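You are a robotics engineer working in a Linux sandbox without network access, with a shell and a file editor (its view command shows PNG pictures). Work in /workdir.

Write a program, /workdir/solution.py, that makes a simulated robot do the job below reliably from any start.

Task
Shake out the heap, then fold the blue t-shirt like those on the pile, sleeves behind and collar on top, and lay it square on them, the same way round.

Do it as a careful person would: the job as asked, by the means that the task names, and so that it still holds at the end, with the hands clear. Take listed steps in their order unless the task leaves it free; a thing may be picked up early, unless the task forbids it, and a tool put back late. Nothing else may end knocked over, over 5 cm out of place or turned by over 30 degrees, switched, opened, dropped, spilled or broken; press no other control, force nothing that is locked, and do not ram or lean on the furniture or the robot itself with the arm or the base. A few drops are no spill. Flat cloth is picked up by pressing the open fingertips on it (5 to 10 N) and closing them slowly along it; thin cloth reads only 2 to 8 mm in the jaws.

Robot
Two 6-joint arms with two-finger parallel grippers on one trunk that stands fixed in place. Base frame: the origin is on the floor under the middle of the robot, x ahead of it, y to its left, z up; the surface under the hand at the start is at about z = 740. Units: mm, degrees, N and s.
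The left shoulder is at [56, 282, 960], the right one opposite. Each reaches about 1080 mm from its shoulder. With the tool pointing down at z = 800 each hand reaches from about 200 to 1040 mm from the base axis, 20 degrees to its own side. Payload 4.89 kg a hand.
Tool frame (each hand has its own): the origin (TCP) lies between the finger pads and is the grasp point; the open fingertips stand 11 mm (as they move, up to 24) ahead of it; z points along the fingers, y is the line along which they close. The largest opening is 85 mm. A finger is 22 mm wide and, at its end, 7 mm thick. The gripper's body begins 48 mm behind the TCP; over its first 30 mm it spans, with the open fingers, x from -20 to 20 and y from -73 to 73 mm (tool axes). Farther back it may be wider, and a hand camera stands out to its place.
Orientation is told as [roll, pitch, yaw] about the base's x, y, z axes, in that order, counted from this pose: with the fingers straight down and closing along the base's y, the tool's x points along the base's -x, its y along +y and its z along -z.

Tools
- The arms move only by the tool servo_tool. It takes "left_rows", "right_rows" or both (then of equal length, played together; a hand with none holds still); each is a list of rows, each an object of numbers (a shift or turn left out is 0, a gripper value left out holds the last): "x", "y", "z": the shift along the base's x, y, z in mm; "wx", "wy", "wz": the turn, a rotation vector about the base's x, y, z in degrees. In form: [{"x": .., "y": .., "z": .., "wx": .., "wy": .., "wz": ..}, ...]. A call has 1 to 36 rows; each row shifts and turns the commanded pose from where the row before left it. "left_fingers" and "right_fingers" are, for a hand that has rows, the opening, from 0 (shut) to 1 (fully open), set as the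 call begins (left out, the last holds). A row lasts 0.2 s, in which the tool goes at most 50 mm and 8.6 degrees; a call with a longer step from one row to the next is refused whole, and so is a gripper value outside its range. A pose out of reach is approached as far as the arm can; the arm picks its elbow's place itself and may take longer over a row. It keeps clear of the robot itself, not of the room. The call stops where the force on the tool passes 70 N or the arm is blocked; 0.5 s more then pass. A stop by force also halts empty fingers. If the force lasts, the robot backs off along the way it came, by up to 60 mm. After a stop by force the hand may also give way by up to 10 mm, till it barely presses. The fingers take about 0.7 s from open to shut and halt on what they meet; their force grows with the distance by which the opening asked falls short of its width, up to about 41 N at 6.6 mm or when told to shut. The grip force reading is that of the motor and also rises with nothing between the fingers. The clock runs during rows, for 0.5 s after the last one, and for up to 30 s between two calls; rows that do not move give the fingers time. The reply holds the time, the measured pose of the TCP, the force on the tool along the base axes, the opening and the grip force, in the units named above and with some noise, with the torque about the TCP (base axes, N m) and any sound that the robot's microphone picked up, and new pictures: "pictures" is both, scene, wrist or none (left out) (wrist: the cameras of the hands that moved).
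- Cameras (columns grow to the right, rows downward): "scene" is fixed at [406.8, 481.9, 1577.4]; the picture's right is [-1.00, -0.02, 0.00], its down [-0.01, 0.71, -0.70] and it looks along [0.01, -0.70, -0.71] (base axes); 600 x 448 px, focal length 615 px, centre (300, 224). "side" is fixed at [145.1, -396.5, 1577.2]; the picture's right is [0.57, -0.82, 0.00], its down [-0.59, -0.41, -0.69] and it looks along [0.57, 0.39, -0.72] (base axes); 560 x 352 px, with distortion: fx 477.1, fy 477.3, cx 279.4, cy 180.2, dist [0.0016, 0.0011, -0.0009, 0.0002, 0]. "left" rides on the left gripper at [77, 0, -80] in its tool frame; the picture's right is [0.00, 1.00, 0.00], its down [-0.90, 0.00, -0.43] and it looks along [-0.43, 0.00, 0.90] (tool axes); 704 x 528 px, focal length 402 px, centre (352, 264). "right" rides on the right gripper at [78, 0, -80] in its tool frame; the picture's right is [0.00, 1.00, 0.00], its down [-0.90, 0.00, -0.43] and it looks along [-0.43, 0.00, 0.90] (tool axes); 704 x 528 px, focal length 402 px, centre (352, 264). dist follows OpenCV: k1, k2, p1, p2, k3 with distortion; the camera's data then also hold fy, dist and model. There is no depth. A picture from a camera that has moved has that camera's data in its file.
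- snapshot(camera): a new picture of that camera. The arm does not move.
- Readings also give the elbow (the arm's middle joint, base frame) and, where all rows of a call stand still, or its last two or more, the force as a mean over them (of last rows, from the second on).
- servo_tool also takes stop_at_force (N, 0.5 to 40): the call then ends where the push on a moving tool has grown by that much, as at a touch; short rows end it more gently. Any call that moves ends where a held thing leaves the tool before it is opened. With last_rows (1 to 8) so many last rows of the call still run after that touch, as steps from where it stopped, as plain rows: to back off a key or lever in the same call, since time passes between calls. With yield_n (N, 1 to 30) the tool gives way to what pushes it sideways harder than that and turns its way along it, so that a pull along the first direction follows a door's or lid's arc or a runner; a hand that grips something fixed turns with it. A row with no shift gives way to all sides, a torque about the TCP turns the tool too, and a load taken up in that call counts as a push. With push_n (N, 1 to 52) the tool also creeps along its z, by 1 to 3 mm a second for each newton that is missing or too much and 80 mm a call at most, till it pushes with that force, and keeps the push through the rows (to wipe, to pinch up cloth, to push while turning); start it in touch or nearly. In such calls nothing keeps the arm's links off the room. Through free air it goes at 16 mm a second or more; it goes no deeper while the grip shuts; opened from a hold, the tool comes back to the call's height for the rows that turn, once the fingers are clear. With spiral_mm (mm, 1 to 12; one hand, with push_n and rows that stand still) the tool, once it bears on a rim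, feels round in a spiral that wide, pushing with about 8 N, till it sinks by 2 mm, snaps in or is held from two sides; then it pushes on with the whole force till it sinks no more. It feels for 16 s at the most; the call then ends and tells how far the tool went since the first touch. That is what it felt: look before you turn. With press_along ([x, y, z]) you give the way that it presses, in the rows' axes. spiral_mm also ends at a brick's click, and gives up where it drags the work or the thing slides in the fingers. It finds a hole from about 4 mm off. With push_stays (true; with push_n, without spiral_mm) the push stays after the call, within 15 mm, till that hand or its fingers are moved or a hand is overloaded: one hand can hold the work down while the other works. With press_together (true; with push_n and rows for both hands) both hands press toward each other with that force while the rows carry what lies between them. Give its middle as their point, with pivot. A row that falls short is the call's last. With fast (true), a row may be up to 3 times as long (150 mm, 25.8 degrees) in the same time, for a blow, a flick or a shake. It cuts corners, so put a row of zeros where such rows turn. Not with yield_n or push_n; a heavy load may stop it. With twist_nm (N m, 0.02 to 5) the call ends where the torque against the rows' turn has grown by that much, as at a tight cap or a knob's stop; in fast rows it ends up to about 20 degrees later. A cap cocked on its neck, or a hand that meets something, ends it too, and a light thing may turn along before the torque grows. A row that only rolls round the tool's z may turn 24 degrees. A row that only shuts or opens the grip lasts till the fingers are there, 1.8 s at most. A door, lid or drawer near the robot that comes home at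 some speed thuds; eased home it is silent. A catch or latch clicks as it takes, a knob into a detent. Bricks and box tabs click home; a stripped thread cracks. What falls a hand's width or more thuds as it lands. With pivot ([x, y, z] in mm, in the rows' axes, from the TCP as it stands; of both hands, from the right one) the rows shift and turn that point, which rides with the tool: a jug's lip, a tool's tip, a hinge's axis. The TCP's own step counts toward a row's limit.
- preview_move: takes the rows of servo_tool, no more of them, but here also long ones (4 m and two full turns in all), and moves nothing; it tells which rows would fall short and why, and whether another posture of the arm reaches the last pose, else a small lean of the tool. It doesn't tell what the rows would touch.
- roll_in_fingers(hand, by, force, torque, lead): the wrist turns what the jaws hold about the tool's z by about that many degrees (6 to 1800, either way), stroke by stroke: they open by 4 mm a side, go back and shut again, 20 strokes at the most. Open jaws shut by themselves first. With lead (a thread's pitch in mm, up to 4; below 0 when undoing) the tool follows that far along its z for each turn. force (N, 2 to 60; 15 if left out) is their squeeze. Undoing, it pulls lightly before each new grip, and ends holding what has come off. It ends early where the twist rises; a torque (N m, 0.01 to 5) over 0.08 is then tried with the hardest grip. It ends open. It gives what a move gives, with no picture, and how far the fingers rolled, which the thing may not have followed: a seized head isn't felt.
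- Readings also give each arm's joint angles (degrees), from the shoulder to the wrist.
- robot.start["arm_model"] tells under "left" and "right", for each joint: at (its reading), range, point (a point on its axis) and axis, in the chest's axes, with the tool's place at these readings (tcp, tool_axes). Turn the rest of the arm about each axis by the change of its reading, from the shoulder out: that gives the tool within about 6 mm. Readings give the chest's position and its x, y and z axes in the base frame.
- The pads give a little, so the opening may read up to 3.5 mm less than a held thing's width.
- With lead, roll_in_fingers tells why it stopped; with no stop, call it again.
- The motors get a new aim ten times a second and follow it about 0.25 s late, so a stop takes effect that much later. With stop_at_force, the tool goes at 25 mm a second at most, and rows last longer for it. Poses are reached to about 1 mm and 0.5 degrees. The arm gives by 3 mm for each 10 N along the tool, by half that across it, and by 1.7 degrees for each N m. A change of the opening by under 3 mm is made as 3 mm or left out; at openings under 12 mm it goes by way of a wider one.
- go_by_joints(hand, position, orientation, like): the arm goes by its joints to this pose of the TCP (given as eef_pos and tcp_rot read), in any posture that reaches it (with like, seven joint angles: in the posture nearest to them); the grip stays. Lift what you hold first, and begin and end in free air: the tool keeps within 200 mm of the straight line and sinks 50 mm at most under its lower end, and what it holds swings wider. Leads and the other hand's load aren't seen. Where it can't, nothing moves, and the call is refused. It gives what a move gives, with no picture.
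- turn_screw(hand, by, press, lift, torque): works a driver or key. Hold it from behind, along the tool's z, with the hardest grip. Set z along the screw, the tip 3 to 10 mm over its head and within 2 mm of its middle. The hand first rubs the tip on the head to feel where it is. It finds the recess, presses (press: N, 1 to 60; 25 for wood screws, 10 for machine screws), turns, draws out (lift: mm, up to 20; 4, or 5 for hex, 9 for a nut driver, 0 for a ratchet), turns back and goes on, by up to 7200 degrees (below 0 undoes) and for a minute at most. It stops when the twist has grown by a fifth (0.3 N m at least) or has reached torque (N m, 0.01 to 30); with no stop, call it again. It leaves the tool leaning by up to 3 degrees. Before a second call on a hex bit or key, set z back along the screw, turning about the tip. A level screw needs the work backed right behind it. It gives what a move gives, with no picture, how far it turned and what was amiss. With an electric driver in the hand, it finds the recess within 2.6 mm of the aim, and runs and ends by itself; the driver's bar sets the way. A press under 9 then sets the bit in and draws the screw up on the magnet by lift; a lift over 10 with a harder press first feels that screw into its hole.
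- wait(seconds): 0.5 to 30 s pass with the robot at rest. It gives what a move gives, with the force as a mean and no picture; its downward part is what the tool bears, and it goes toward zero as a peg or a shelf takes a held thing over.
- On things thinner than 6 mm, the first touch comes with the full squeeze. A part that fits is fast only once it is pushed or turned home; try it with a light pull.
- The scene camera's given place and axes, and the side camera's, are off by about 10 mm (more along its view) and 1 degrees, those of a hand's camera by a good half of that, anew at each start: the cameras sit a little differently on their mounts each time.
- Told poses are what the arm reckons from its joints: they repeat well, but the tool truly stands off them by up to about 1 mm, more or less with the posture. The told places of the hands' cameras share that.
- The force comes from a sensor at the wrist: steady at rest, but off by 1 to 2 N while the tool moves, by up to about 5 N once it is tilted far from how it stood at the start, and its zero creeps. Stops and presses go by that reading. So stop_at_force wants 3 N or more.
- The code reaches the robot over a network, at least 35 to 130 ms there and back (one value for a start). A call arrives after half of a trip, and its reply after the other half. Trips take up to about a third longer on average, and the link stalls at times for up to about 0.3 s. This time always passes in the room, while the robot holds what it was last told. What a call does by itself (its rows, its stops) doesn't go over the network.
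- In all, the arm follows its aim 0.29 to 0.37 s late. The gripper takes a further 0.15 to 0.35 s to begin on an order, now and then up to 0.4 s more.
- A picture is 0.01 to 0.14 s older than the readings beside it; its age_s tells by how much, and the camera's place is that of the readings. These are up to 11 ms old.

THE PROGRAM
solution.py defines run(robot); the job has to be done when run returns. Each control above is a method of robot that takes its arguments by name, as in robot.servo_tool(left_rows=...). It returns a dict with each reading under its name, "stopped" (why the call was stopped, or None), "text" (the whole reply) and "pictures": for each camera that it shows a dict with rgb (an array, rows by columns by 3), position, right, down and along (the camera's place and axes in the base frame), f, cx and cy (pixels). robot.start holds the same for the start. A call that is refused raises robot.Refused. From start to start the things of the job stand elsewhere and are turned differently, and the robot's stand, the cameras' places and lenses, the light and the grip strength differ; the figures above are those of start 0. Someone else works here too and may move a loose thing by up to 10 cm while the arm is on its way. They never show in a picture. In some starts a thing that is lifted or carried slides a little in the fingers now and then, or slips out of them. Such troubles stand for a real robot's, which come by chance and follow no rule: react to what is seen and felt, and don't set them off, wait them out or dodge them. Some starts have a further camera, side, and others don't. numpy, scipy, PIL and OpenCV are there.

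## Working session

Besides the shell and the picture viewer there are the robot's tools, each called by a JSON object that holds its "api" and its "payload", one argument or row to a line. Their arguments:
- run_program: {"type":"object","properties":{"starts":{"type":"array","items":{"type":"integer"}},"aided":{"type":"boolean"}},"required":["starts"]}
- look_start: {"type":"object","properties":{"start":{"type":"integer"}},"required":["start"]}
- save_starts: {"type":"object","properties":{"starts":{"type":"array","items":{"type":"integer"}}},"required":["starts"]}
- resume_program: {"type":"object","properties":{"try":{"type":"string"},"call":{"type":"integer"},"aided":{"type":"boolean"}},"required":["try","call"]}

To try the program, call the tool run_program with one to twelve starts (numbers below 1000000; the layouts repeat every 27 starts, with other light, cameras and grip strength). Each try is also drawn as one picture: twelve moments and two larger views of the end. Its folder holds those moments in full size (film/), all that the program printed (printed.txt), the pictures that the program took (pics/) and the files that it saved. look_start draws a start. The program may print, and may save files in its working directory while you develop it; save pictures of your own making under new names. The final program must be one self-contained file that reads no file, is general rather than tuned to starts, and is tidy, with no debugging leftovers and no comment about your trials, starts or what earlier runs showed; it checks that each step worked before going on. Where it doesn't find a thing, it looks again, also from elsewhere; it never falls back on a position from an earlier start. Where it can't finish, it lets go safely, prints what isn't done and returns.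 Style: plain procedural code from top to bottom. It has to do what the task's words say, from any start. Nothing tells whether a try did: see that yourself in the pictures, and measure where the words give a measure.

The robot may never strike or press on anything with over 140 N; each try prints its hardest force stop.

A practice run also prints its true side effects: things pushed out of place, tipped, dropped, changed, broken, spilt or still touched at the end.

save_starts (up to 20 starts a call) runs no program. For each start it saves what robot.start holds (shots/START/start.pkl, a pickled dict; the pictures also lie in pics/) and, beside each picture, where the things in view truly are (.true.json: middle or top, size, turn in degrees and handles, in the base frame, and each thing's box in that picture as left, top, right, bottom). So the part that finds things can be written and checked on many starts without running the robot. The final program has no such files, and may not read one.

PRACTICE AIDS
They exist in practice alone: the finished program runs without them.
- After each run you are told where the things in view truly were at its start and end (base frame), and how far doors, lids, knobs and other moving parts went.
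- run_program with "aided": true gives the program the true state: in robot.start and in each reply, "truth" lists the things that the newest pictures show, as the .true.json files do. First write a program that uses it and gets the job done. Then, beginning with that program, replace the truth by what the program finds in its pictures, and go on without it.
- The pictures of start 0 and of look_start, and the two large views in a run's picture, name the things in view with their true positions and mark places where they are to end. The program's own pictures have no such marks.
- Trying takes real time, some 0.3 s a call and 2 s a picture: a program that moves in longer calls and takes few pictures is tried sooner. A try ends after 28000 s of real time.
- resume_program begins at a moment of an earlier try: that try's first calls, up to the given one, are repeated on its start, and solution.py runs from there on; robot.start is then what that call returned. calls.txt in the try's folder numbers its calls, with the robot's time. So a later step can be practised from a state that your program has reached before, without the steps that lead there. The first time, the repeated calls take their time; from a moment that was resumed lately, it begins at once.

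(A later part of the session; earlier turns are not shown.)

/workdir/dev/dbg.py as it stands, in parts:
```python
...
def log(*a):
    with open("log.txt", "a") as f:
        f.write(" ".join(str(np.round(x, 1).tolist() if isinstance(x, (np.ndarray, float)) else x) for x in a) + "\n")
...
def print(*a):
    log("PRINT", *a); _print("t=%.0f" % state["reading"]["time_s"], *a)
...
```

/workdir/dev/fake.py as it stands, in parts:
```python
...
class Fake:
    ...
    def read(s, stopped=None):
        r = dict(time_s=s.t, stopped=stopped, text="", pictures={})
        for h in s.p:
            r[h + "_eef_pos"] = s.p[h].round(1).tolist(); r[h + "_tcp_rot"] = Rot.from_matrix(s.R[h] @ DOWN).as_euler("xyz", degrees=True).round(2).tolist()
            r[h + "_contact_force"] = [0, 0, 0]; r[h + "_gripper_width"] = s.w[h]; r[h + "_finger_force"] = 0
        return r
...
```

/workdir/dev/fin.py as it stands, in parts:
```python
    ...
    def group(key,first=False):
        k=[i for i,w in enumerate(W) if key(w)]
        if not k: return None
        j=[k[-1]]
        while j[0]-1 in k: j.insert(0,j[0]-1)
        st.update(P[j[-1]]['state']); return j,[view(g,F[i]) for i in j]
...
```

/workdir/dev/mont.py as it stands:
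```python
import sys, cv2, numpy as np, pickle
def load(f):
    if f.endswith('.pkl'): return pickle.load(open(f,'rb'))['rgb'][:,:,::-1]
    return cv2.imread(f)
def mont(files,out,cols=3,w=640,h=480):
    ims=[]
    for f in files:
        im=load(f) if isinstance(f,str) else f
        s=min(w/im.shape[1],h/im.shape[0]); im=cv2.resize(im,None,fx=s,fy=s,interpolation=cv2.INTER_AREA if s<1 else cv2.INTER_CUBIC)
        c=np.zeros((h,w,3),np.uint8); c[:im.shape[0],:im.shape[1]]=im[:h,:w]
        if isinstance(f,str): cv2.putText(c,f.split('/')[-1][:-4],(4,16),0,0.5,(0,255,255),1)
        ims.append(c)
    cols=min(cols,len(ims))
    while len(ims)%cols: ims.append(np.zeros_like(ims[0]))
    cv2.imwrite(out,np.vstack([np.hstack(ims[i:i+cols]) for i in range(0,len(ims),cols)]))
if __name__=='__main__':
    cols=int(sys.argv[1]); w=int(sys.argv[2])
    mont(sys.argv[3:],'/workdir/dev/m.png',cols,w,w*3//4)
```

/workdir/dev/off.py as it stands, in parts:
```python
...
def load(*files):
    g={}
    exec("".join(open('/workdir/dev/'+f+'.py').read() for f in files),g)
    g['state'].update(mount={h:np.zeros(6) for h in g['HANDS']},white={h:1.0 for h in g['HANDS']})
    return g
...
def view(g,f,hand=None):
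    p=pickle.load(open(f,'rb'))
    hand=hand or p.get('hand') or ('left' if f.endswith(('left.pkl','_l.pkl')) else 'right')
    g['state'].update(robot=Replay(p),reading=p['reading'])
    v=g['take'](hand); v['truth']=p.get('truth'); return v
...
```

View /workdir/dev/m.png

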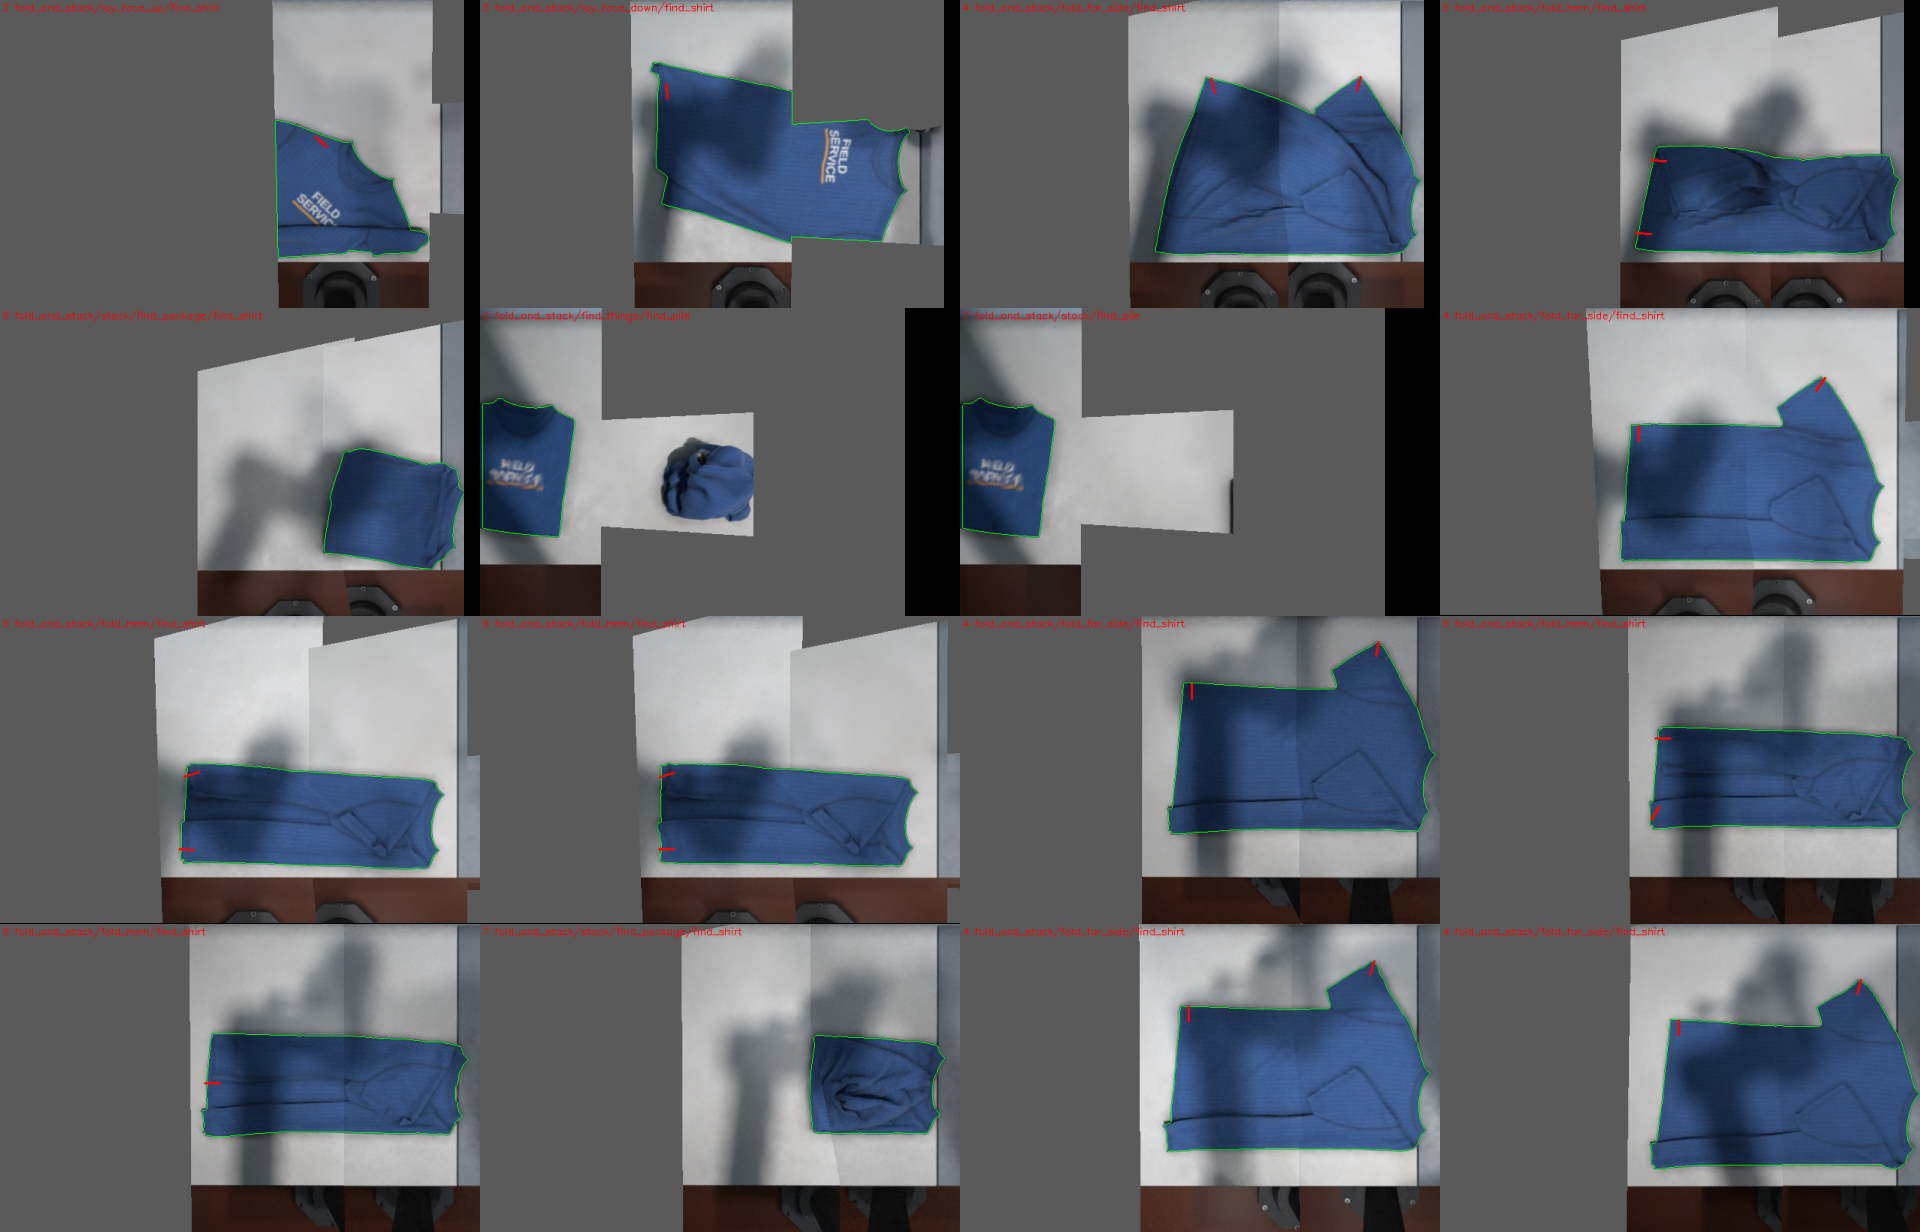

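```bash
cd /workdir/dev; for s in 71 56; do echo == $s; awk '/hang_package\/pinch/{f=1} /square_up/{f=0} f' ../runs/042_start$s/log.txt | sed 's/fold_and_stack\/stack\///' | cut -c1-230 | grep -v "text" | tail -42; done
```

```text
== 71
#138 lay_package/hang_package/pinch/pinch t=287.0 real=1613 
     left [482.5, 210.2, 900.2] [-6.2, -4.9, -1.8] F [-0.9, -1.0, 0.5] w 56.4 0.0 [6.8, 3.1, 0.0, 127.2, 135.8, 84.2, 5.0]
     right [663.0, 204.2, 900.0] [-2.9, 3.1, -2.1] F [-0.2, -0.1, -0.2] w 56.4 0.1 [37.2, 64.5, 0.0, 24.6, 84.9, 90.3, 39.2]
#139 snap v_041_left lay_package/hang_package/pinch/pinch/check_unmoved [([[580.0, -17.0, 766.0], [588.0, -109.0, 756.0], [472.0, -4.0, 763.0], [635.0, 39.0, 745.0]], [567.0, -113.0, 742.0], 810.0, [[439.0, -93.0, 752.0], [674.0, 
#140 snap v_042_right lay_package/hang_package/pinch/pinch/check_unmoved [([[580.0, -17.0, 766.0], [588.0, -109.0, 756.0], [472.0, -4.0, 763.0], [635.0, 39.0, 745.0]], [567.0, -113.0, 742.0], 810.0, [[439.0, -93.0, 752.0], [674.0,
#141 lay_package/hang_package/pinch/pinch t=288.9 real=1615 
     left [483.0, 211.3, 799.6] [-6.2, -3.6, -1.9] F [0.3, -0.7, 0.1] w 56.4 0.2 [6.6, 16.7, 0.0, 131.7, 152.6, 84.1, 4.8]
     right [663.1, 204.4, 800.0] [-6.1, 4.1, -2.0] F [-0.1, 0.0, 0.0] w 56.4 0.0 [37.7, 70.4, 0.0, 26.9, 90.4, 92.1, 39.6]
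#142 stack/lay_package/hang_package/pinch/pinch/touch_down/shift t=291.3 real=1630 STOP stopped in row 2 (left hand): the force on the tool changed by as much as was asked; the c
     left [483.2, 211.4, 765.7] [-6.4, -3.6, -1.9] F [-1.0, -0.6, 3.4] w 56.4 0.8 [6.5, 22.2, 0.0, 132.6, 158.9, 84.0, 4.7]
     right [663.1, 204.3, 800.1] [-6.1, 4.1, -2.0] F [-0.1, 0.3, -0.1] w 56.4 0.1 [37.7, 70.4, 0.0, 26.9, 90.3, 92.1, 39.6]
#143 stack/lay_package/hang_package/pinch/pinch/touch_down/shift t=293.8 real=1653 STOP stopped in row 2 (right hand): the force on the tool changed by as much as was asked; the 
     left [483.0, 211.4, 766.6] [-6.3, -3.6, -1.9] F [-0.7, -0.7, 2.2] w 56.4 0.6 [6.5, 22.1, 0.0, 132.6, 158.8, 84.0, 4.7]
     right [663.1, 204.6, 765.8] [-6.0, 4.5, -1.9] F [0.4, 0.5, 1.8] w 56.4 0.1 [37.6, 72.3, 0.0, 28.1, 93.1, 91.8, 39.4]
#144 lay_package/hang_package/pinch/pinch/set_fingers t=296.8 real=1684 
     left [484.1, 210.5, 771.3] [-6.2, -3.9, -1.9] F [-0.5, -2.3, 12.4] w 8.0 33.3 [6.7, 21.4, 0.0, 132.5, 158.3, 84.1, 4.8]
     right [662.9, 205.1, 770.2] [-5.8, 4.3, -2.0] F [-0.2, 1.4, 11.2] w 4.4 33.5 [37.6, 71.9, 0.0, 28.4, 93.3, 91.8, 39.6]
#145 lay_package/hang_package/pinch/pinch/shift t=298.4 real=1712 
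     left [483.4, 211.3, 774.2] [-6.3, -4.1, -1.9] F [0.5, -1.7, 3.1] w 7.6 31.4 [6.6, 20.8, 0.0, 132.7, 158.1, 84.1, 4.7]
     right [663.3, 205.1, 771.6] [-6.2, 4.6, -2.0] F [-0.8, 1.1, 4.1] w 4.0 33.0 [37.6, 72.4, 0.0, 26.9, 91.8, 91.8, 39.5]
#146 lay_package/hang_package t=303.2 real=1748 
     left [474.5, 1.5, 1168.0] [-0.2, -3.3, -1.7] F [0.4, -0.4, -0.4] w 7.2 30.7 [32.8, 9.7, 0.0, 76.5, 89.2, 91.5, 31.0]
     right [654.2, -5.5, 1167.6] [0.1, 4.3, -1.8] F [0.1, 0.0, -1.1] w 4.0 33.9 [23.6, 36.3, 0.0, 36.9, 69.3, 88.1, 25.4]
#147 lay_package t=309.3 real=1791 
     left [698.1, 530.2, 1169.3] [45.2, 0.4, -81.1] F [-3.1, -2.3, -1.2] w 6.4 28.8 [-26.3, 1.3, 0.0, 105.7, 151.0, 78.0, -102.7]
     right [727.0, 352.6, 1168.7] [60.9, 26.6, -77.4] F [0.2, -1.3, -0.1] w 4.0 33.7 [45.7, 62.3, 0.0, 23.6, 148.9, 107.1, 128.4]
#148 lay_package t=314.2 real=1833 
     left [384.1, 481.6, 817.2] [-0.5, -2.3, -80.4] F [4.1, -1.3, 7.5] w 6.4 29.1 [-36.2, -2.4, 0.0, 147.9, 144.1, 88.2, -116.6]
     right [410.5, 303.6, 815.6] [34.2, 2.2, -81.6] F [0.8, 0.4, 1.3] w 3.6 33.9 [62.1, 50.4, 0.0, 80.2, 153.9, 115.7, 138.9]
#149 lay_package/let_go/set_fingers t=316.8 real=1854 
     left [384.7, 481.6, 818.7] [-0.1, -2.2, -80.5] F [0.4, -0.6, 1.0] w 22.4 0.0 [-36.2, -2.8, 0.0, 148.0, 144.2, 88.1, -116.7]
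     right [410.6, 303.6, 815.3] [34.1, 2.2, -81.6] F [0.1, -0.3, 0.6] w 21.6 0.0 [62.1, 50.4, 0.0, 80.2, 153.9, 115.6, 138.9]
#150 lay_package/let_go/shift t=318.2 real=1864 
     left [333.5, 473.2, 858.8] [-5.3, -1.0, -80.4] F [-0.6, -1.1, 0.2] w 22.4 0.0 [-38.2, -17.2, 0.0, 148.2, 125.9, 91.6, -118.5]
     right [361.0, 295.8, 860.4] [27.5, 6.4, -82.0] F [0.6, -0.7, 0.1] w 21.6 0.1 [63.1, 42.2, 0.0, 85.0, 148.6, 108.8, 143.0]
#151 lay_package/let_go/shift t=319.3 real=1865 
     left [333.2, 472.8, 949.1] [-5.3, -0.9, -80.4] F [-0.6, -0.6, 0.5] w 22.4 0.1 [-38.0, -27.7, 0.0, 138.2, 105.4, 91.7, -118.4]
     right [361.5, 296.2, 949.4] [27.3, 6.3, -82.0] F [0.0, -0.9, 0.3] w 21.6 0.1 [63.0, 35.9, 0.0, 81.0, 138.0, 108.6, 143.0]
#152 lay_package/park t=324.3 real=1868 
     left [419.7, 641.9, 1281.1] [-0.2, 0.0, -44.8] F [0.2, -1.3, 0.3] w 84.8 0.0 [-50.2, -8.6, 0.0, 77.1, 68.4, 90.0, -95.0]
     right [419.8, -499.2, 1279.5] [0.3, 0.0, -45.0] F [0.2, 0.1, -0.3] w 85.2 0.1 [-33.9, -16.1, 0.0, 83.1, 67.0, 89.7, 11.0]
== 56
#125 lay_package/hang_package/pinch/pinch t=247.6 real=1573 
     left [498.3, -251.5, 900.2] [-7.1, -5.2, -1.1] F [-0.4, 0.5, 0.4] w 56.4 0.0 [46.9, 43.1, 0.0, 68.8, 120.6, 88.7, 45.5]
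     right [678.0, -256.2, 898.9] [-5.0, 5.8, -1.5] F [-0.1, 0.5, -0.2] w 56.4 0.2 [4.4, 29.3, 0.0, 88.1, 111.1, 94.4, 5.9]
#126 snap v_038_left lay_package/hang_package/pinch/pinch/check_unmoved [([[560.0, -589.0, 745.0], [671.0, -558.0, 756.0], [500.0, -428.0, 756.0], [670.0, -431.0, 752.0]], [588.0, -563.0, 742.0], 801.0, [[466.0, -257.0, 766.0], [4
#127 snap v_039_right lay_package/hang_package/pinch/pinch/check_unmoved [([[560.0, -589.0, 745.0], [671.0, -558.0, 756.0], [500.0, -428.0, 756.0], [670.0, -431.0, 752.0]], [588.0, -563.0, 742.0], 801.0, [[466.0, -257.0, 766.0], [
#128 lay_package/hang_package/pinch/pinch t=249.1 real=1576 
     left [499.0, -252.5, 800.3] [-10.1, -4.4, -1.0] F [-0.6, -0.2, 0.1] w 56.4 0.1 [46.0, 49.1, 0.0, 74.7, 134.1, 86.0, 45.0]
     right [678.7, -255.8, 800.1] [-3.2, 4.9, -1.0] F [-0.3, -0.3, 0.5] w 56.4 0.3 [3.8, 36.2, 0.0, 94.0, 125.0, 92.8, 4.8]
#129 stack/lay_package/hang_package/pinch/pinch/touch_down/shift t=251.4 real=1590 STOP stopped in row 2 (left hand): the force on the tool changed by as much as was asked; the c
     left [498.6, -252.6, 766.4] [-10.1, -4.3, -0.9] F [-0.8, 0.7, 1.1] w 56.4 0.0 [46.0, 51.9, 0.0, 75.1, 137.2, 85.9, 45.1]
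     right [678.6, -255.7, 800.3] [-3.2, 4.9, -1.0] F [-0.2, 0.1, 0.5] w 56.4 0.0 [3.8, 36.2, 0.0, 94.0, 125.0, 92.8, 4.9]
#130 stack/lay_package/hang_package/pinch/pinch/touch_down/shift t=253.9 real=1609 STOP stopped in row 2 (right hand): the force on the tool changed by as much as was asked; the 
     left [498.6, -252.6, 766.7] [-10.2, -4.4, -0.9] F [-0.7, 0.4, 0.7] w 56.4 0.5 [46.0, 51.8, 0.0, 75.2, 137.4, 85.9, 45.0]
     right [679.4, -255.7, 766.8] [-3.3, 5.6, -1.0] F [0.1, 0.1, 3.2] w 56.4 0.5 [3.9, 39.5, 0.0, 94.1, 127.7, 92.8, 4.9]
#131 lay_package/hang_package/pinch/pinch/set_fingers t=256.0 real=1636 
     left [499.0, -253.5, 771.6] [-10.9, -4.6, -0.9] F [-2.3, -0.4, 11.9] w 7.2 28.2 [45.9, 51.5, 0.0, 75.5, 137.9, 85.5, 45.0]
     right [679.3, -256.3, 771.3] [-3.2, 5.3, -1.0] F [0.8, -0.9, 11.2] w 8.0 8.4 [3.8, 39.1, 0.0, 94.2, 127.7, 92.7, 4.8]
#132 lay_package/hang_package/pinch/pinch/shift t=257.5 real=1654 
     left [498.8, -253.3, 773.8] [-10.6, -4.5, -0.9] F [-0.7, -1.1, 5.1] w 6.4 28.1 [46.0, 51.2, 0.0, 75.4, 137.3, 85.7, 45.1]
     right [678.7, -255.6, 772.8] [-3.0, 5.6, -1.0] F [0.2, -0.1, 2.3] w 8.0 8.0 [3.8, 38.9, 0.0, 94.1, 127.1, 92.6, 4.8]
#133 lay_package/hang_package t=262.4 real=1700 
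     left [494.1, -460.7, 1166.6] [-39.5, -17.6, 5.1] F [-1.0, 0.3, -0.2] w 6.0 27.6 [54.1, 54.8, 0.0, 24.5, 121.5, 82.9, 55.6]
     right [673.5, -465.5, 1168.7] [-0.1, -0.1, -1.2] F [-0.1, 0.1, -1.1] w 8.0 7.7 [-16.8, 15.0, 0.0, 69.1, 84.2, 90.1, -15.7]
#134 lay_package t=269.3 real=1760 
     left [874.8, 94.7, 1169.3] [45.0, -4.6, -100.7] F [-1.0, 0.5, 0.8] w 5.6 27.8 [12.4, 33.5, 0.0, 63.2, 141.8, 88.0, -85.6]
     right [841.6, -82.2, 1169.2] [44.4, 5.9, -100.7] F [0.0, -2.3, -2.8] w 7.6 7.4 [18.9, 32.6, 0.0, 63.8, 138.6, 106.4, 115.7]
#135 lay_package t=274.1 real=1798 
     left [561.6, 154.8, 815.9] [40.4, -4.2, -101.1] F [0.6, -0.2, 1.2] w 5.6 27.7 [13.5, 32.8, 0.0, 134.5, 207.9, 88.4, -85.4]
     right [528.7, -21.9, 814.7] [39.6, 5.0, -101.0] F [0.8, -2.6, -1.8] w 8.0 7.9 [37.7, 36.1, 0.0, 119.1, 186.7, 115.8, 133.1]
#136 lay_package/let_go/set_fingers t=275.6 real=1810 
     left [562.2, 154.8, 815.3] [40.3, -4.1, -101.0] F [-0.3, 0.3, 0.7] w 21.6 0.1 [13.5, 32.9, 0.0, 134.4, 207.7, 88.4, -85.5]
     right [528.7, -21.9, 814.6] [39.6, 4.9, -101.0] F [-0.1, -2.6, -1.9] w 22.0 0.1 [37.7, 36.1, 0.0, 119.1, 186.7, 115.8, 133.1]
#137 lay_package/let_go/shift t=276.9 real=1819 
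     left [513.0, 163.7, 859.9] [40.0, -4.5, -101.0] F [-0.7, 0.5, 0.8] w 21.6 0.1 [13.8, 21.4, 0.0, 141.8, 203.3, 88.3, -85.0]
     right [479.1, -12.7, 859.5] [39.6, 5.5, -100.9] F [0.4, -2.8, -1.5] w 22.0 0.1 [42.1, 27.7, 0.0, 122.8, 180.4, 117.7, 137.4]
#138 lay_package/let_go/shift t=278.0 real=1821 
     left [512.3, 163.9, 949.8] [39.9, -4.5, -101.0] F [-0.7, 0.4, 0.6] w 21.6 0.1 [13.7, 4.4, 0.0, 138.7, 183.2, 88.3, -85.0]
     right [478.6, -13.2, 949.2] [39.5, 5.4, -100.9] F [-0.8, -2.2, -2.0] w 22.0 0.1 [42.0, 16.2, 0.0, 120.0, 166.1, 117.6, 137.4]
#139 lay_package/park t=281.8 real=1823 
     left [419.6, 300.7, 1280.1] [0.4, -0.3, -44.9] F [-0.1, -0.1, -0.3] w 85.2 0.0 [-2.4, -15.0, 0.0, 82.4, 67.9, 90.0, -47.3]
     right [420.1, -499.7, 1280.8] [0.5, 0.0, -45.2] F [0.0, -0.2, -0.8] w 85.2 0.1 [-34.1, -16.1, 0.0, 82.9, 66.9, 89.5, 11.1]
```

```bash
cd /workdir/dev; awk '/lay_face_up\/let_go/{f=1} /fold_far_side/{f=0} f' ../runs/042_start31/log.txt | sed 's/fold_and_stack\///' | cut -c1-200 | grep -v "text" | cut -c1-170; python3 - <<'EOF'
from off import *
r='/workdir/runs/042_start31/'
F=sorted(glob.glob(r+'v_*.pkl')); ims=[]
for f in F:
    p=pickle.load(open(f,'rb'))
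    if 'lay_face_down' in p['where']: ims.append(p['rgb'][...,::-1].copy())
ims+=[cv2.imread(f) for f in sorted(glob.glob(r+'film/*'))[3:6]]
mont(ims,'m.png',3,640,480)
EOF
```

```text
#61 lay_face_up/let_go/set_fingers t=118.8 real=790 
     left [999.3, 391.8, 772.3] [7.9, -1.1, -85.4] F [0.1, 0.0, -0.9] w 49.9 0.0 [-6.8, 75.3, 0.0, 24.8, 108.1, 88.6, -92.0]
     right [886.2, -237.9, 772.9] [-0.1, 0.0, -85.3] F [-0.3, 0.8, 2.0] w 3.2 31.1 [3.3, 61.4, 0.0, 50.9, 112.2, 90.0, 88.6]
#62 lay_face_up/let_go/shift t=119.9 real=800 
     left [999.2, 391.8, 817.5] [8.6, -1.2, -85.4] F [0.1, 0.5, -0.6] w 49.9 0.1 [-6.9, 72.4, 0.0, 24.5, 105.4, 88.5, -92.0]
     right [886.2, -237.9, 772.9] [-0.1, 0.0, -85.3] F [-0.6, 0.6, 1.8] w 3.2 31.0 [3.3, 61.4, 0.0, 50.9, 112.2, 90.0, 88.6]
#63 lay_face_up/let_go/shift t=121.0 real=810 
     left [1000.1, 391.6, 906.8] [11.9, -1.7, -85.4] F [0.1, 0.2, -0.7] w 49.9 0.1 [-7.0, 66.6, 0.0, 24.3, 102.7, 87.9, -92.1]
     right [886.4, -238.1, 772.9] [-0.1, 0.0, -85.3] F [-0.6, -0.2, 2.2] w 3.2 30.4 [3.3, 61.4, 0.0, 50.9, 112.2, 90.0, 88.6]
#64 lay_face_down/find_shirt/look t=124.3 real=840 
     left [715.8, 186.3, 1246.8] [2.4, 11.5, -89.3] F [0.1, 0.1, 0.2] w 85.1 0.1 [12.6, 34.6, 0.0, 29.0, 63.3, 101.7, -76.9]
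     right [886.3, -238.2, 773.1] [-0.1, 0.0, -85.3] F [-0.6, 0.4, 2.1] w 3.2 30.4 [3.3, 61.4, 0.0, 50.9, 112.2, 90.0, 88.6]
#65 snap v_022_left lay_face_down/find_shirt/look [([[1018.0, 393.0, 746.0], [679.0, 359.0, 742.0], [476.0, -114.0, 674.0], [789.0, -90.0, 741.0]], [768.0, -264.0, 742.0]
INSPECT 3 lay_face_down/find_shirt area 224920 print 7064 views 1
PINCH lay_face_down {'left': ([956.0, 354.0], -87, 0)}
#66 lay_face_down/pinch/pinch t=128.1 real=877 
     left [955.8, 354.3, 887.9] [1.7, -0.2, -86.5] F [-0.2, 0.1, -0.2] w 44.0 0.0 [-4.4, 66.3, 0.0, 24.3, 92.3, 89.8, -90.9]
     right [886.4, -238.1, 773.1] [-0.1, 0.0, -85.3] F [-0.8, 0.3, 2.0] w 3.2 30.9 [3.3, 61.4, 0.0, 50.9, 112.2, 90.0, 88.6]
#67 snap v_023_left lay_face_down/pinch/pinch/check_unmoved [([[1018.0, 393.0, 746.0], [679.0, 359.0, 742.0], [476.0, -114.0, 674.0], [789.0, -90.0, 741.0]], [768.0, -264
#68 lay_face_down/pinch/pinch t=129.5 real=891 
     left [955.9, 353.8, 788.6] [0.2, -0.1, -86.5] F [-0.4, 0.4, 0.1] w 44.0 0.0 [-4.4, 70.9, 0.0, 29.2, 100.3, 89.9, -90.8]
     right [886.3, -238.2, 773.1] [-0.1, 0.0, -85.3] F [-0.5, 0.4, 1.8] w 3.2 30.8 [3.3, 61.4, 0.0, 50.9, 112.2, 90.0, 88.6]
#69 lay_face_down/pinch/pinch/touch_down/shift t=131.5 real=910 STOP stopped in row 2 (left hand): the force on the tool changed by as much as was asked; the c
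     left [956.2, 353.8, 764.8] [0.2, -0.1, -86.5] F [-0.6, 0.4, 1.7] w 44.0 0.1 [-4.4, 72.2, 0.0, 30.1, 102.5, 89.9, -90.8]
     right [886.2, -238.1, 773.5] [-0.1, 0.0, -85.3] F [-0.4, 0.5, 1.3] w 3.2 31.0 [3.3, 61.3, 0.0, 50.9, 112.2, 90.0, 88.6]
#70 lay_face_down/pinch/pinch/set_fingers t=134.8 real=942 
     left [957.0, 353.7, 766.9] [0.3, 0.0, -86.5] F [1.1, 0.0, 6.4] w 2.9 30.8 [-4.4, 72.3, 0.0, 29.6, 102.2, 90.0, -90.9]
     right [886.2, -238.1, 773.6] [-0.1, 0.0, -85.3] F [-0.3, 0.7, 1.1] w 3.2 31.0 [3.3, 61.3, 0.0, 50.9, 112.2, 90.0, 88.6]
#71 lay_face_down/pinch/pinch/shift t=136.3 real=955 
     left [956.2, 354.0, 768.6] [0.3, 0.0, -86.5] F [-0.6, 0.0, 0.2] w 2.9 30.8 [-4.4, 71.9, 0.0, 30.1, 102.3, 90.0, -90.9]
     right [886.2, -238.1, 773.5] [-0.1, 0.0, -85.3] F [-0.4, 0.6, 1.2] w 3.2 30.5 [3.3, 61.3, 0.0, 50.9, 112.2, 90.0, 88.6]
#72 lay_face_down/raise_and_stretch t=140.2 real=992 
     left [760.0, 262.6, 1329.7] [13.4, -2.3, -90.5] F [0.2, -1.1, -0.2] w 2.9 30.7 [1.2, 32.2, 0.0, 23.3, 69.0, 87.9, -88.8]
     right [759.8, -288.7, 1329.1] [13.0, 1.6, -89.8] F [1.3, -0.3, -0.8] w 3.2 31.0 [-0.9, 31.3, 0.0, 24.7, 69.0, 88.2, 89.3]
#73 lay_face_down/raise_and_stretch t=142.8 real=1010 STOP stopped in row 2 (left hand): the force on the tool changed by as much as was asked; the c
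     left [759.9, 300.0, 1330.4] [13.5, -2.4, -90.6] F [0.0, -2.0, -1.1] w 2.9 30.6 [-2.2, 30.2, 0.0, 26.5, 70.1, 87.1, -92.1]
     right [760.4, -326.1, 1329.5] [13.2, 1.7, -89.7] F [0.3, 2.0, -0.8] w 3.2 31.3 [-4.2, 29.8, 0.0, 27.2, 70.0, 87.3, 86.0]
#74 lay_face_down/raise_and_stretch t=143.7 real=1015 
     left [760.2, 296.2, 1329.8] [13.5, -2.3, -90.5] F [-0.5, -0.4, -0.7] w 2.9 30.3 [-1.8, 30.4, 0.0, 26.3, 70.1, 87.2, -91.8]
     right [760.2, -322.7, 1330.2] [13.2, 1.6, -89.7] F [0.3, 1.0, -0.6] w 3.2 30.7 [-3.9, 29.9, 0.0, 26.9, 69.8, 87.4, 86.3]
#75 lay_face_down/shake t=146.0 real=1032 
     left [760.7, 296.3, 1330.5] [13.5, -2.3, -90.5] F [-0.4, -1.8, -1.1] w 2.9 31.0 [-1.8, 30.6, 0.0, 25.9, 69.9, 87.2, -91.8]
     right [760.5, -322.2, 1329.9] [13.2, 1.6, -89.7] F [0.2, 0.8, -0.8] w 3.2 30.4 [-3.9, 30.0, 0.0, 26.8, 69.8, 87.5, 86.3]
#76 lay_face_down t=153.6 real=1101 
     left [523.3, 310.4, 769.2] [40.4, 0.1, -89.9] F [1.3, -0.5, 0.4] w 2.4 30.3 [-4.5, 42.1, 0.0, 147.3, 229.8, 87.3, -93.4]
     right [523.9, -308.7, 769.7] [40.2, 0.0, -89.9] F [2.6, 0.3, 0.4] w 2.9 30.9 [-4.4, 41.7, 0.0, 147.2, 229.0, 87.1, 86.6]
#77 lay_face_down/let_go/set_fingers t=155.1 real=1115 
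     left [523.4, 310.5, 769.4] [40.4, 0.1, -89.9] F [0.5, 0.4, 1.2] w 22.4 0.1 [-4.5, 42.1, 0.0, 147.3, 229.7, 87.3, -93.4]
     right [524.0, -308.6, 769.6] [40.2, 0.0, -89.9] F [2.3, -0.2, 0.0] w 22.1 0.1 [-4.4, 41.7, 0.0, 147.2, 228.9, 87.1, 86.6]
#78 lay_face_down/let_go/shift t=156.4 real=1122 
     left [478.7, 310.8, 813.6] [24.6, 6.0, -90.8] F [0.0, -0.3, 0.0] w 22.4 0.1 [-0.7, 16.4, 0.0, 148.0, 189.3, 94.8, -93.8]
     right [478.7, -309.0, 814.5] [24.8, -5.9, -89.4] F [0.6, -0.2, -0.7] w 22.1 0.1 [-0.3, 16.3, 0.0, 147.9, 189.2, 95.0, 86.8]
#79 lay_face_down/let_go/shift t=158.4 real=1124 
     left [479.4, 310.9, 903.9] [24.6, 6.0, -90.8] F [0.1, 0.3, -0.2] w 22.4 0.1 [-0.6, -2.9, 0.0, 143.7, 165.6, 94.8, -93.8]
     right [479.5, -309.5, 904.4] [24.8, -5.9, -89.5] F [0.6, -0.5, -0.5] w 22.1 0.0 [-0.3, -2.9, 0.0, 143.7, 165.7, 95.0, 86.7]
```

View /workdir/dev/m.png

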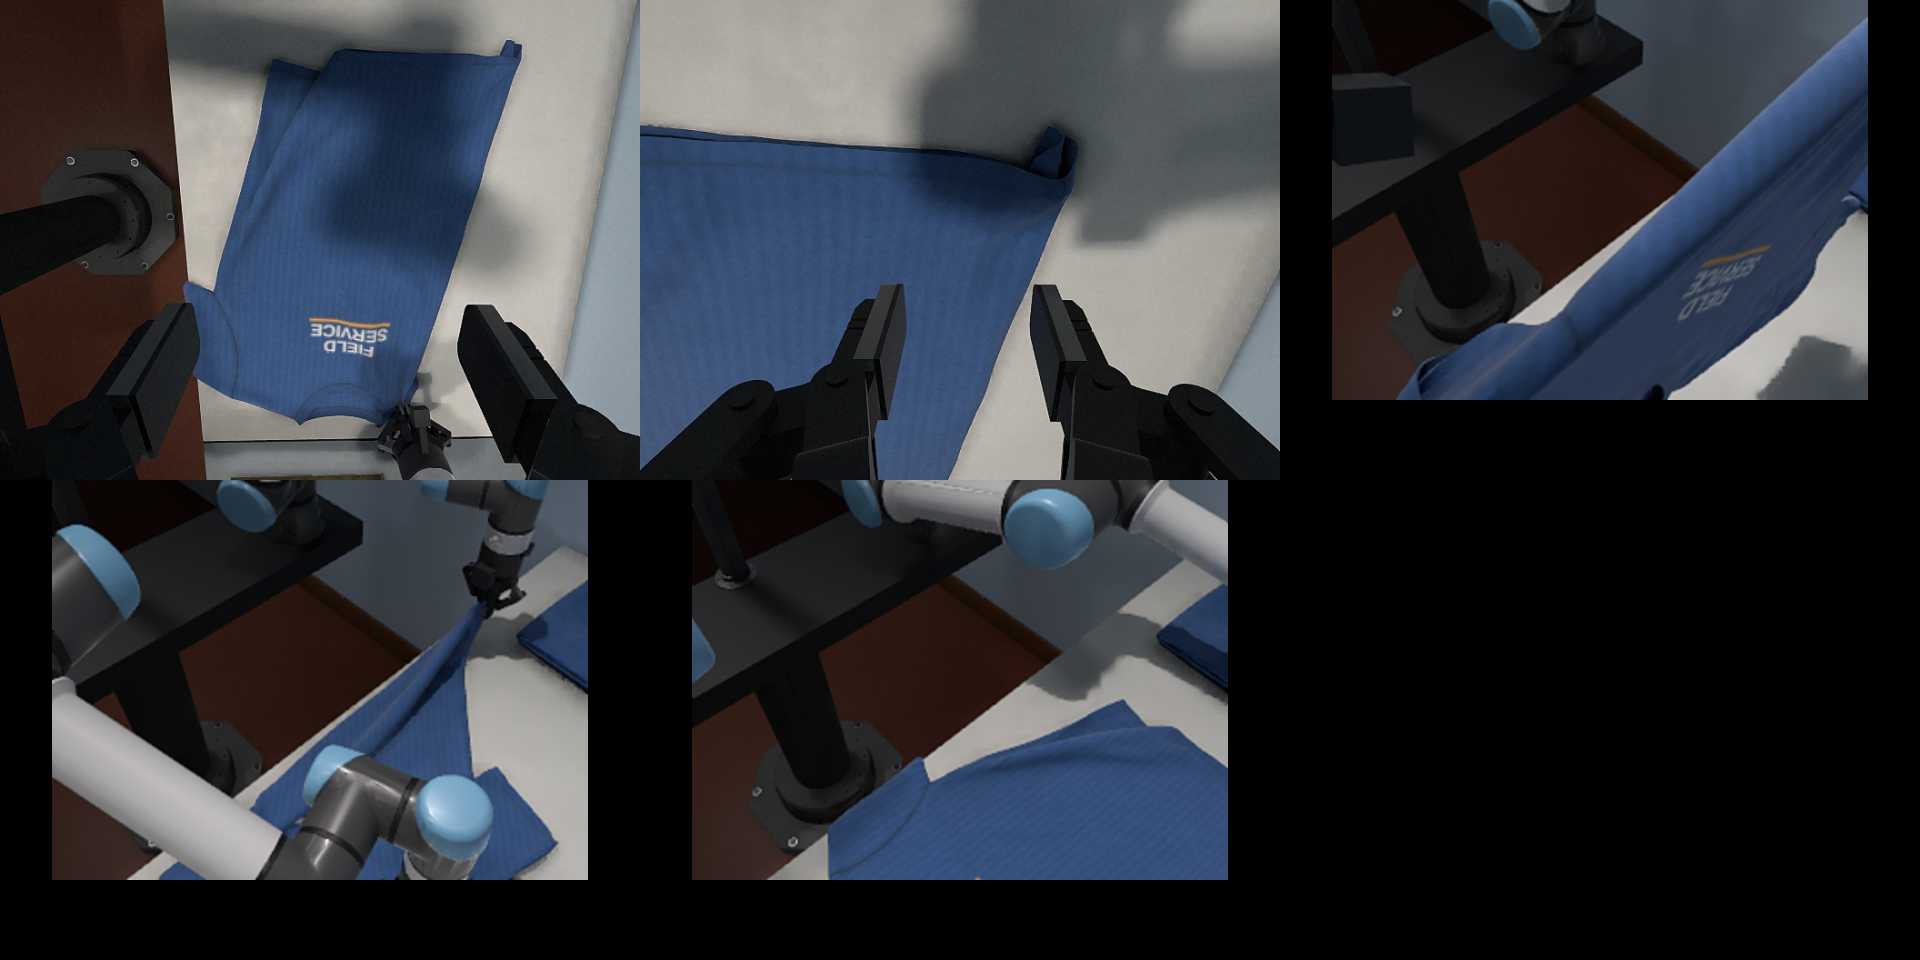

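```bash
cd /workdir/dev; cat > tb.py <<'EOF'
"""tb.py RUNS: the survey's top view, the pale mask and the edges"""
from off import *
g=load('motion','see','shape'); st=g['state']; ims=[]
from scipy import ndimage
for r in sys.argv[1:]:
  for r in sorted(glob.glob('/workdir/runs/'+r)):
    F=sorted(glob.glob(r+'/v_*.pkl'))[:15]; S=pickle.load(open(F[-1],'rb'))['state']; st.update(S); V=[view(g,f) for f in F[:14]]
    print(r[-12:],np.round(S['near corner']),np.round(S['far corner']),np.round(S['far corner']-S['near corner']))
    for W in (V[:4],V):
        col,seen=g['top_view'](W,740); light=col[...,1]; bl=g['blueness'](cv2.blur(col,(3,3)))
        pale=seen&(abs(bl)<0.04)&(light>0.3); pale&=light>0.8*ndimage.grey_closing(light,9)
        im=np.clip(col[...,::-1]*190,0,255).astype(np.uint8); im[~seen]=0; ims.append(im[::-1,::-1].copy())
        b=cv2.applyColorMap(np.clip(128+bl*1000,0,255).astype(np.uint8),cv2.COLORMAP_JET); b[~seen]=0; b[pale&~g['grown'](pale,-2)]=255; ims.append(b[::-1,::-1].copy())
mont(ims,'m.png',2,920,560)
EOF
python3 tb.py 042_start62; python3 - <<'EOF'
import glob,pickle,numpy as np,re
for r in sorted(glob.glob('/workdir/runs/0[2-4]*')):
    F=sorted(glob.glob(r+'/v_015*.pkl'))
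    if F:
        S=pickle.load(open(F[0],'rb')).get('state',{})
        if 'near corner' in S: 
            d=S['far corner']-S['near corner']
            if abs(d-[700,1220]).max()>8: print(r[-12:],d.round())
print('hem pinches')
for r in sorted(glob.glob('/workdir/runs/0[3-4]*/log.txt')):
    L=open(r).read().split('\n'); out=[]
    for i,l in enumerate(L):
        if re.match(r'#\d+ \S*lay_face_down/pinch/(pinch/)?shift',l): out.append(re.search(r' w (\S+)',L[i+1]).group(1))
        if re.match(r'#\d+ \S*lay_face_down t',l): out.append('>'+re.search(r' w (\S+)',L[i+1]).group(1))
    if out: print(r.split('/')[-2],*out,end=' | ')
EOF
```

```text
/042_start62 [ 449. -172.] [1148.  900.] [ 699. 1072.]
/042_start31 [ 700. 1175.]
/042_start62 [ 699. 1072.]
hem pinches
034_start10 >6.4 | 034_start17 >3.5 | 034_start18 >2.0 | 034_start22 >4.4 | 034_start4 >1.5 | 035_start1 6.1 >5.5 | 035_start18 2.7 >2.7 | 035_start22 4.0 >3.6 | 035_start4 3.7 >2.2 | 036_start27 3.0 >2.2 | 036_start34 4.3 >4.3 | 036_start35 4.3 >4.9 | 036_start44 3.6 >3.6 | 036_start49 4.4 >3.9 | 036_start53 4.3 >3.6 | 041_start54 3.5 >3.5 | 041_start56 3.2 >2.8 | 041_start61 4.5 >4.5 3.1 >3.1 2.0 2.0 2.5 3.6 >3.6 | 041_start71 3.2 >3.2 3.2 >2.8 | 041_start80 4.3 >3.5 4.3 >3.1 | 042_start31 2.9 >2.4 | 042_start45 3.6 >3.6 | 042_start56 3.2 >3.2 | 042_start61 4.5 >3.9 | 042_start62 3.6 >3.6 | 042_start71 3.2 >3.2 | 042_start76 2.9 >2.9 | 042_start80 3.9 >3.9 | 
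```

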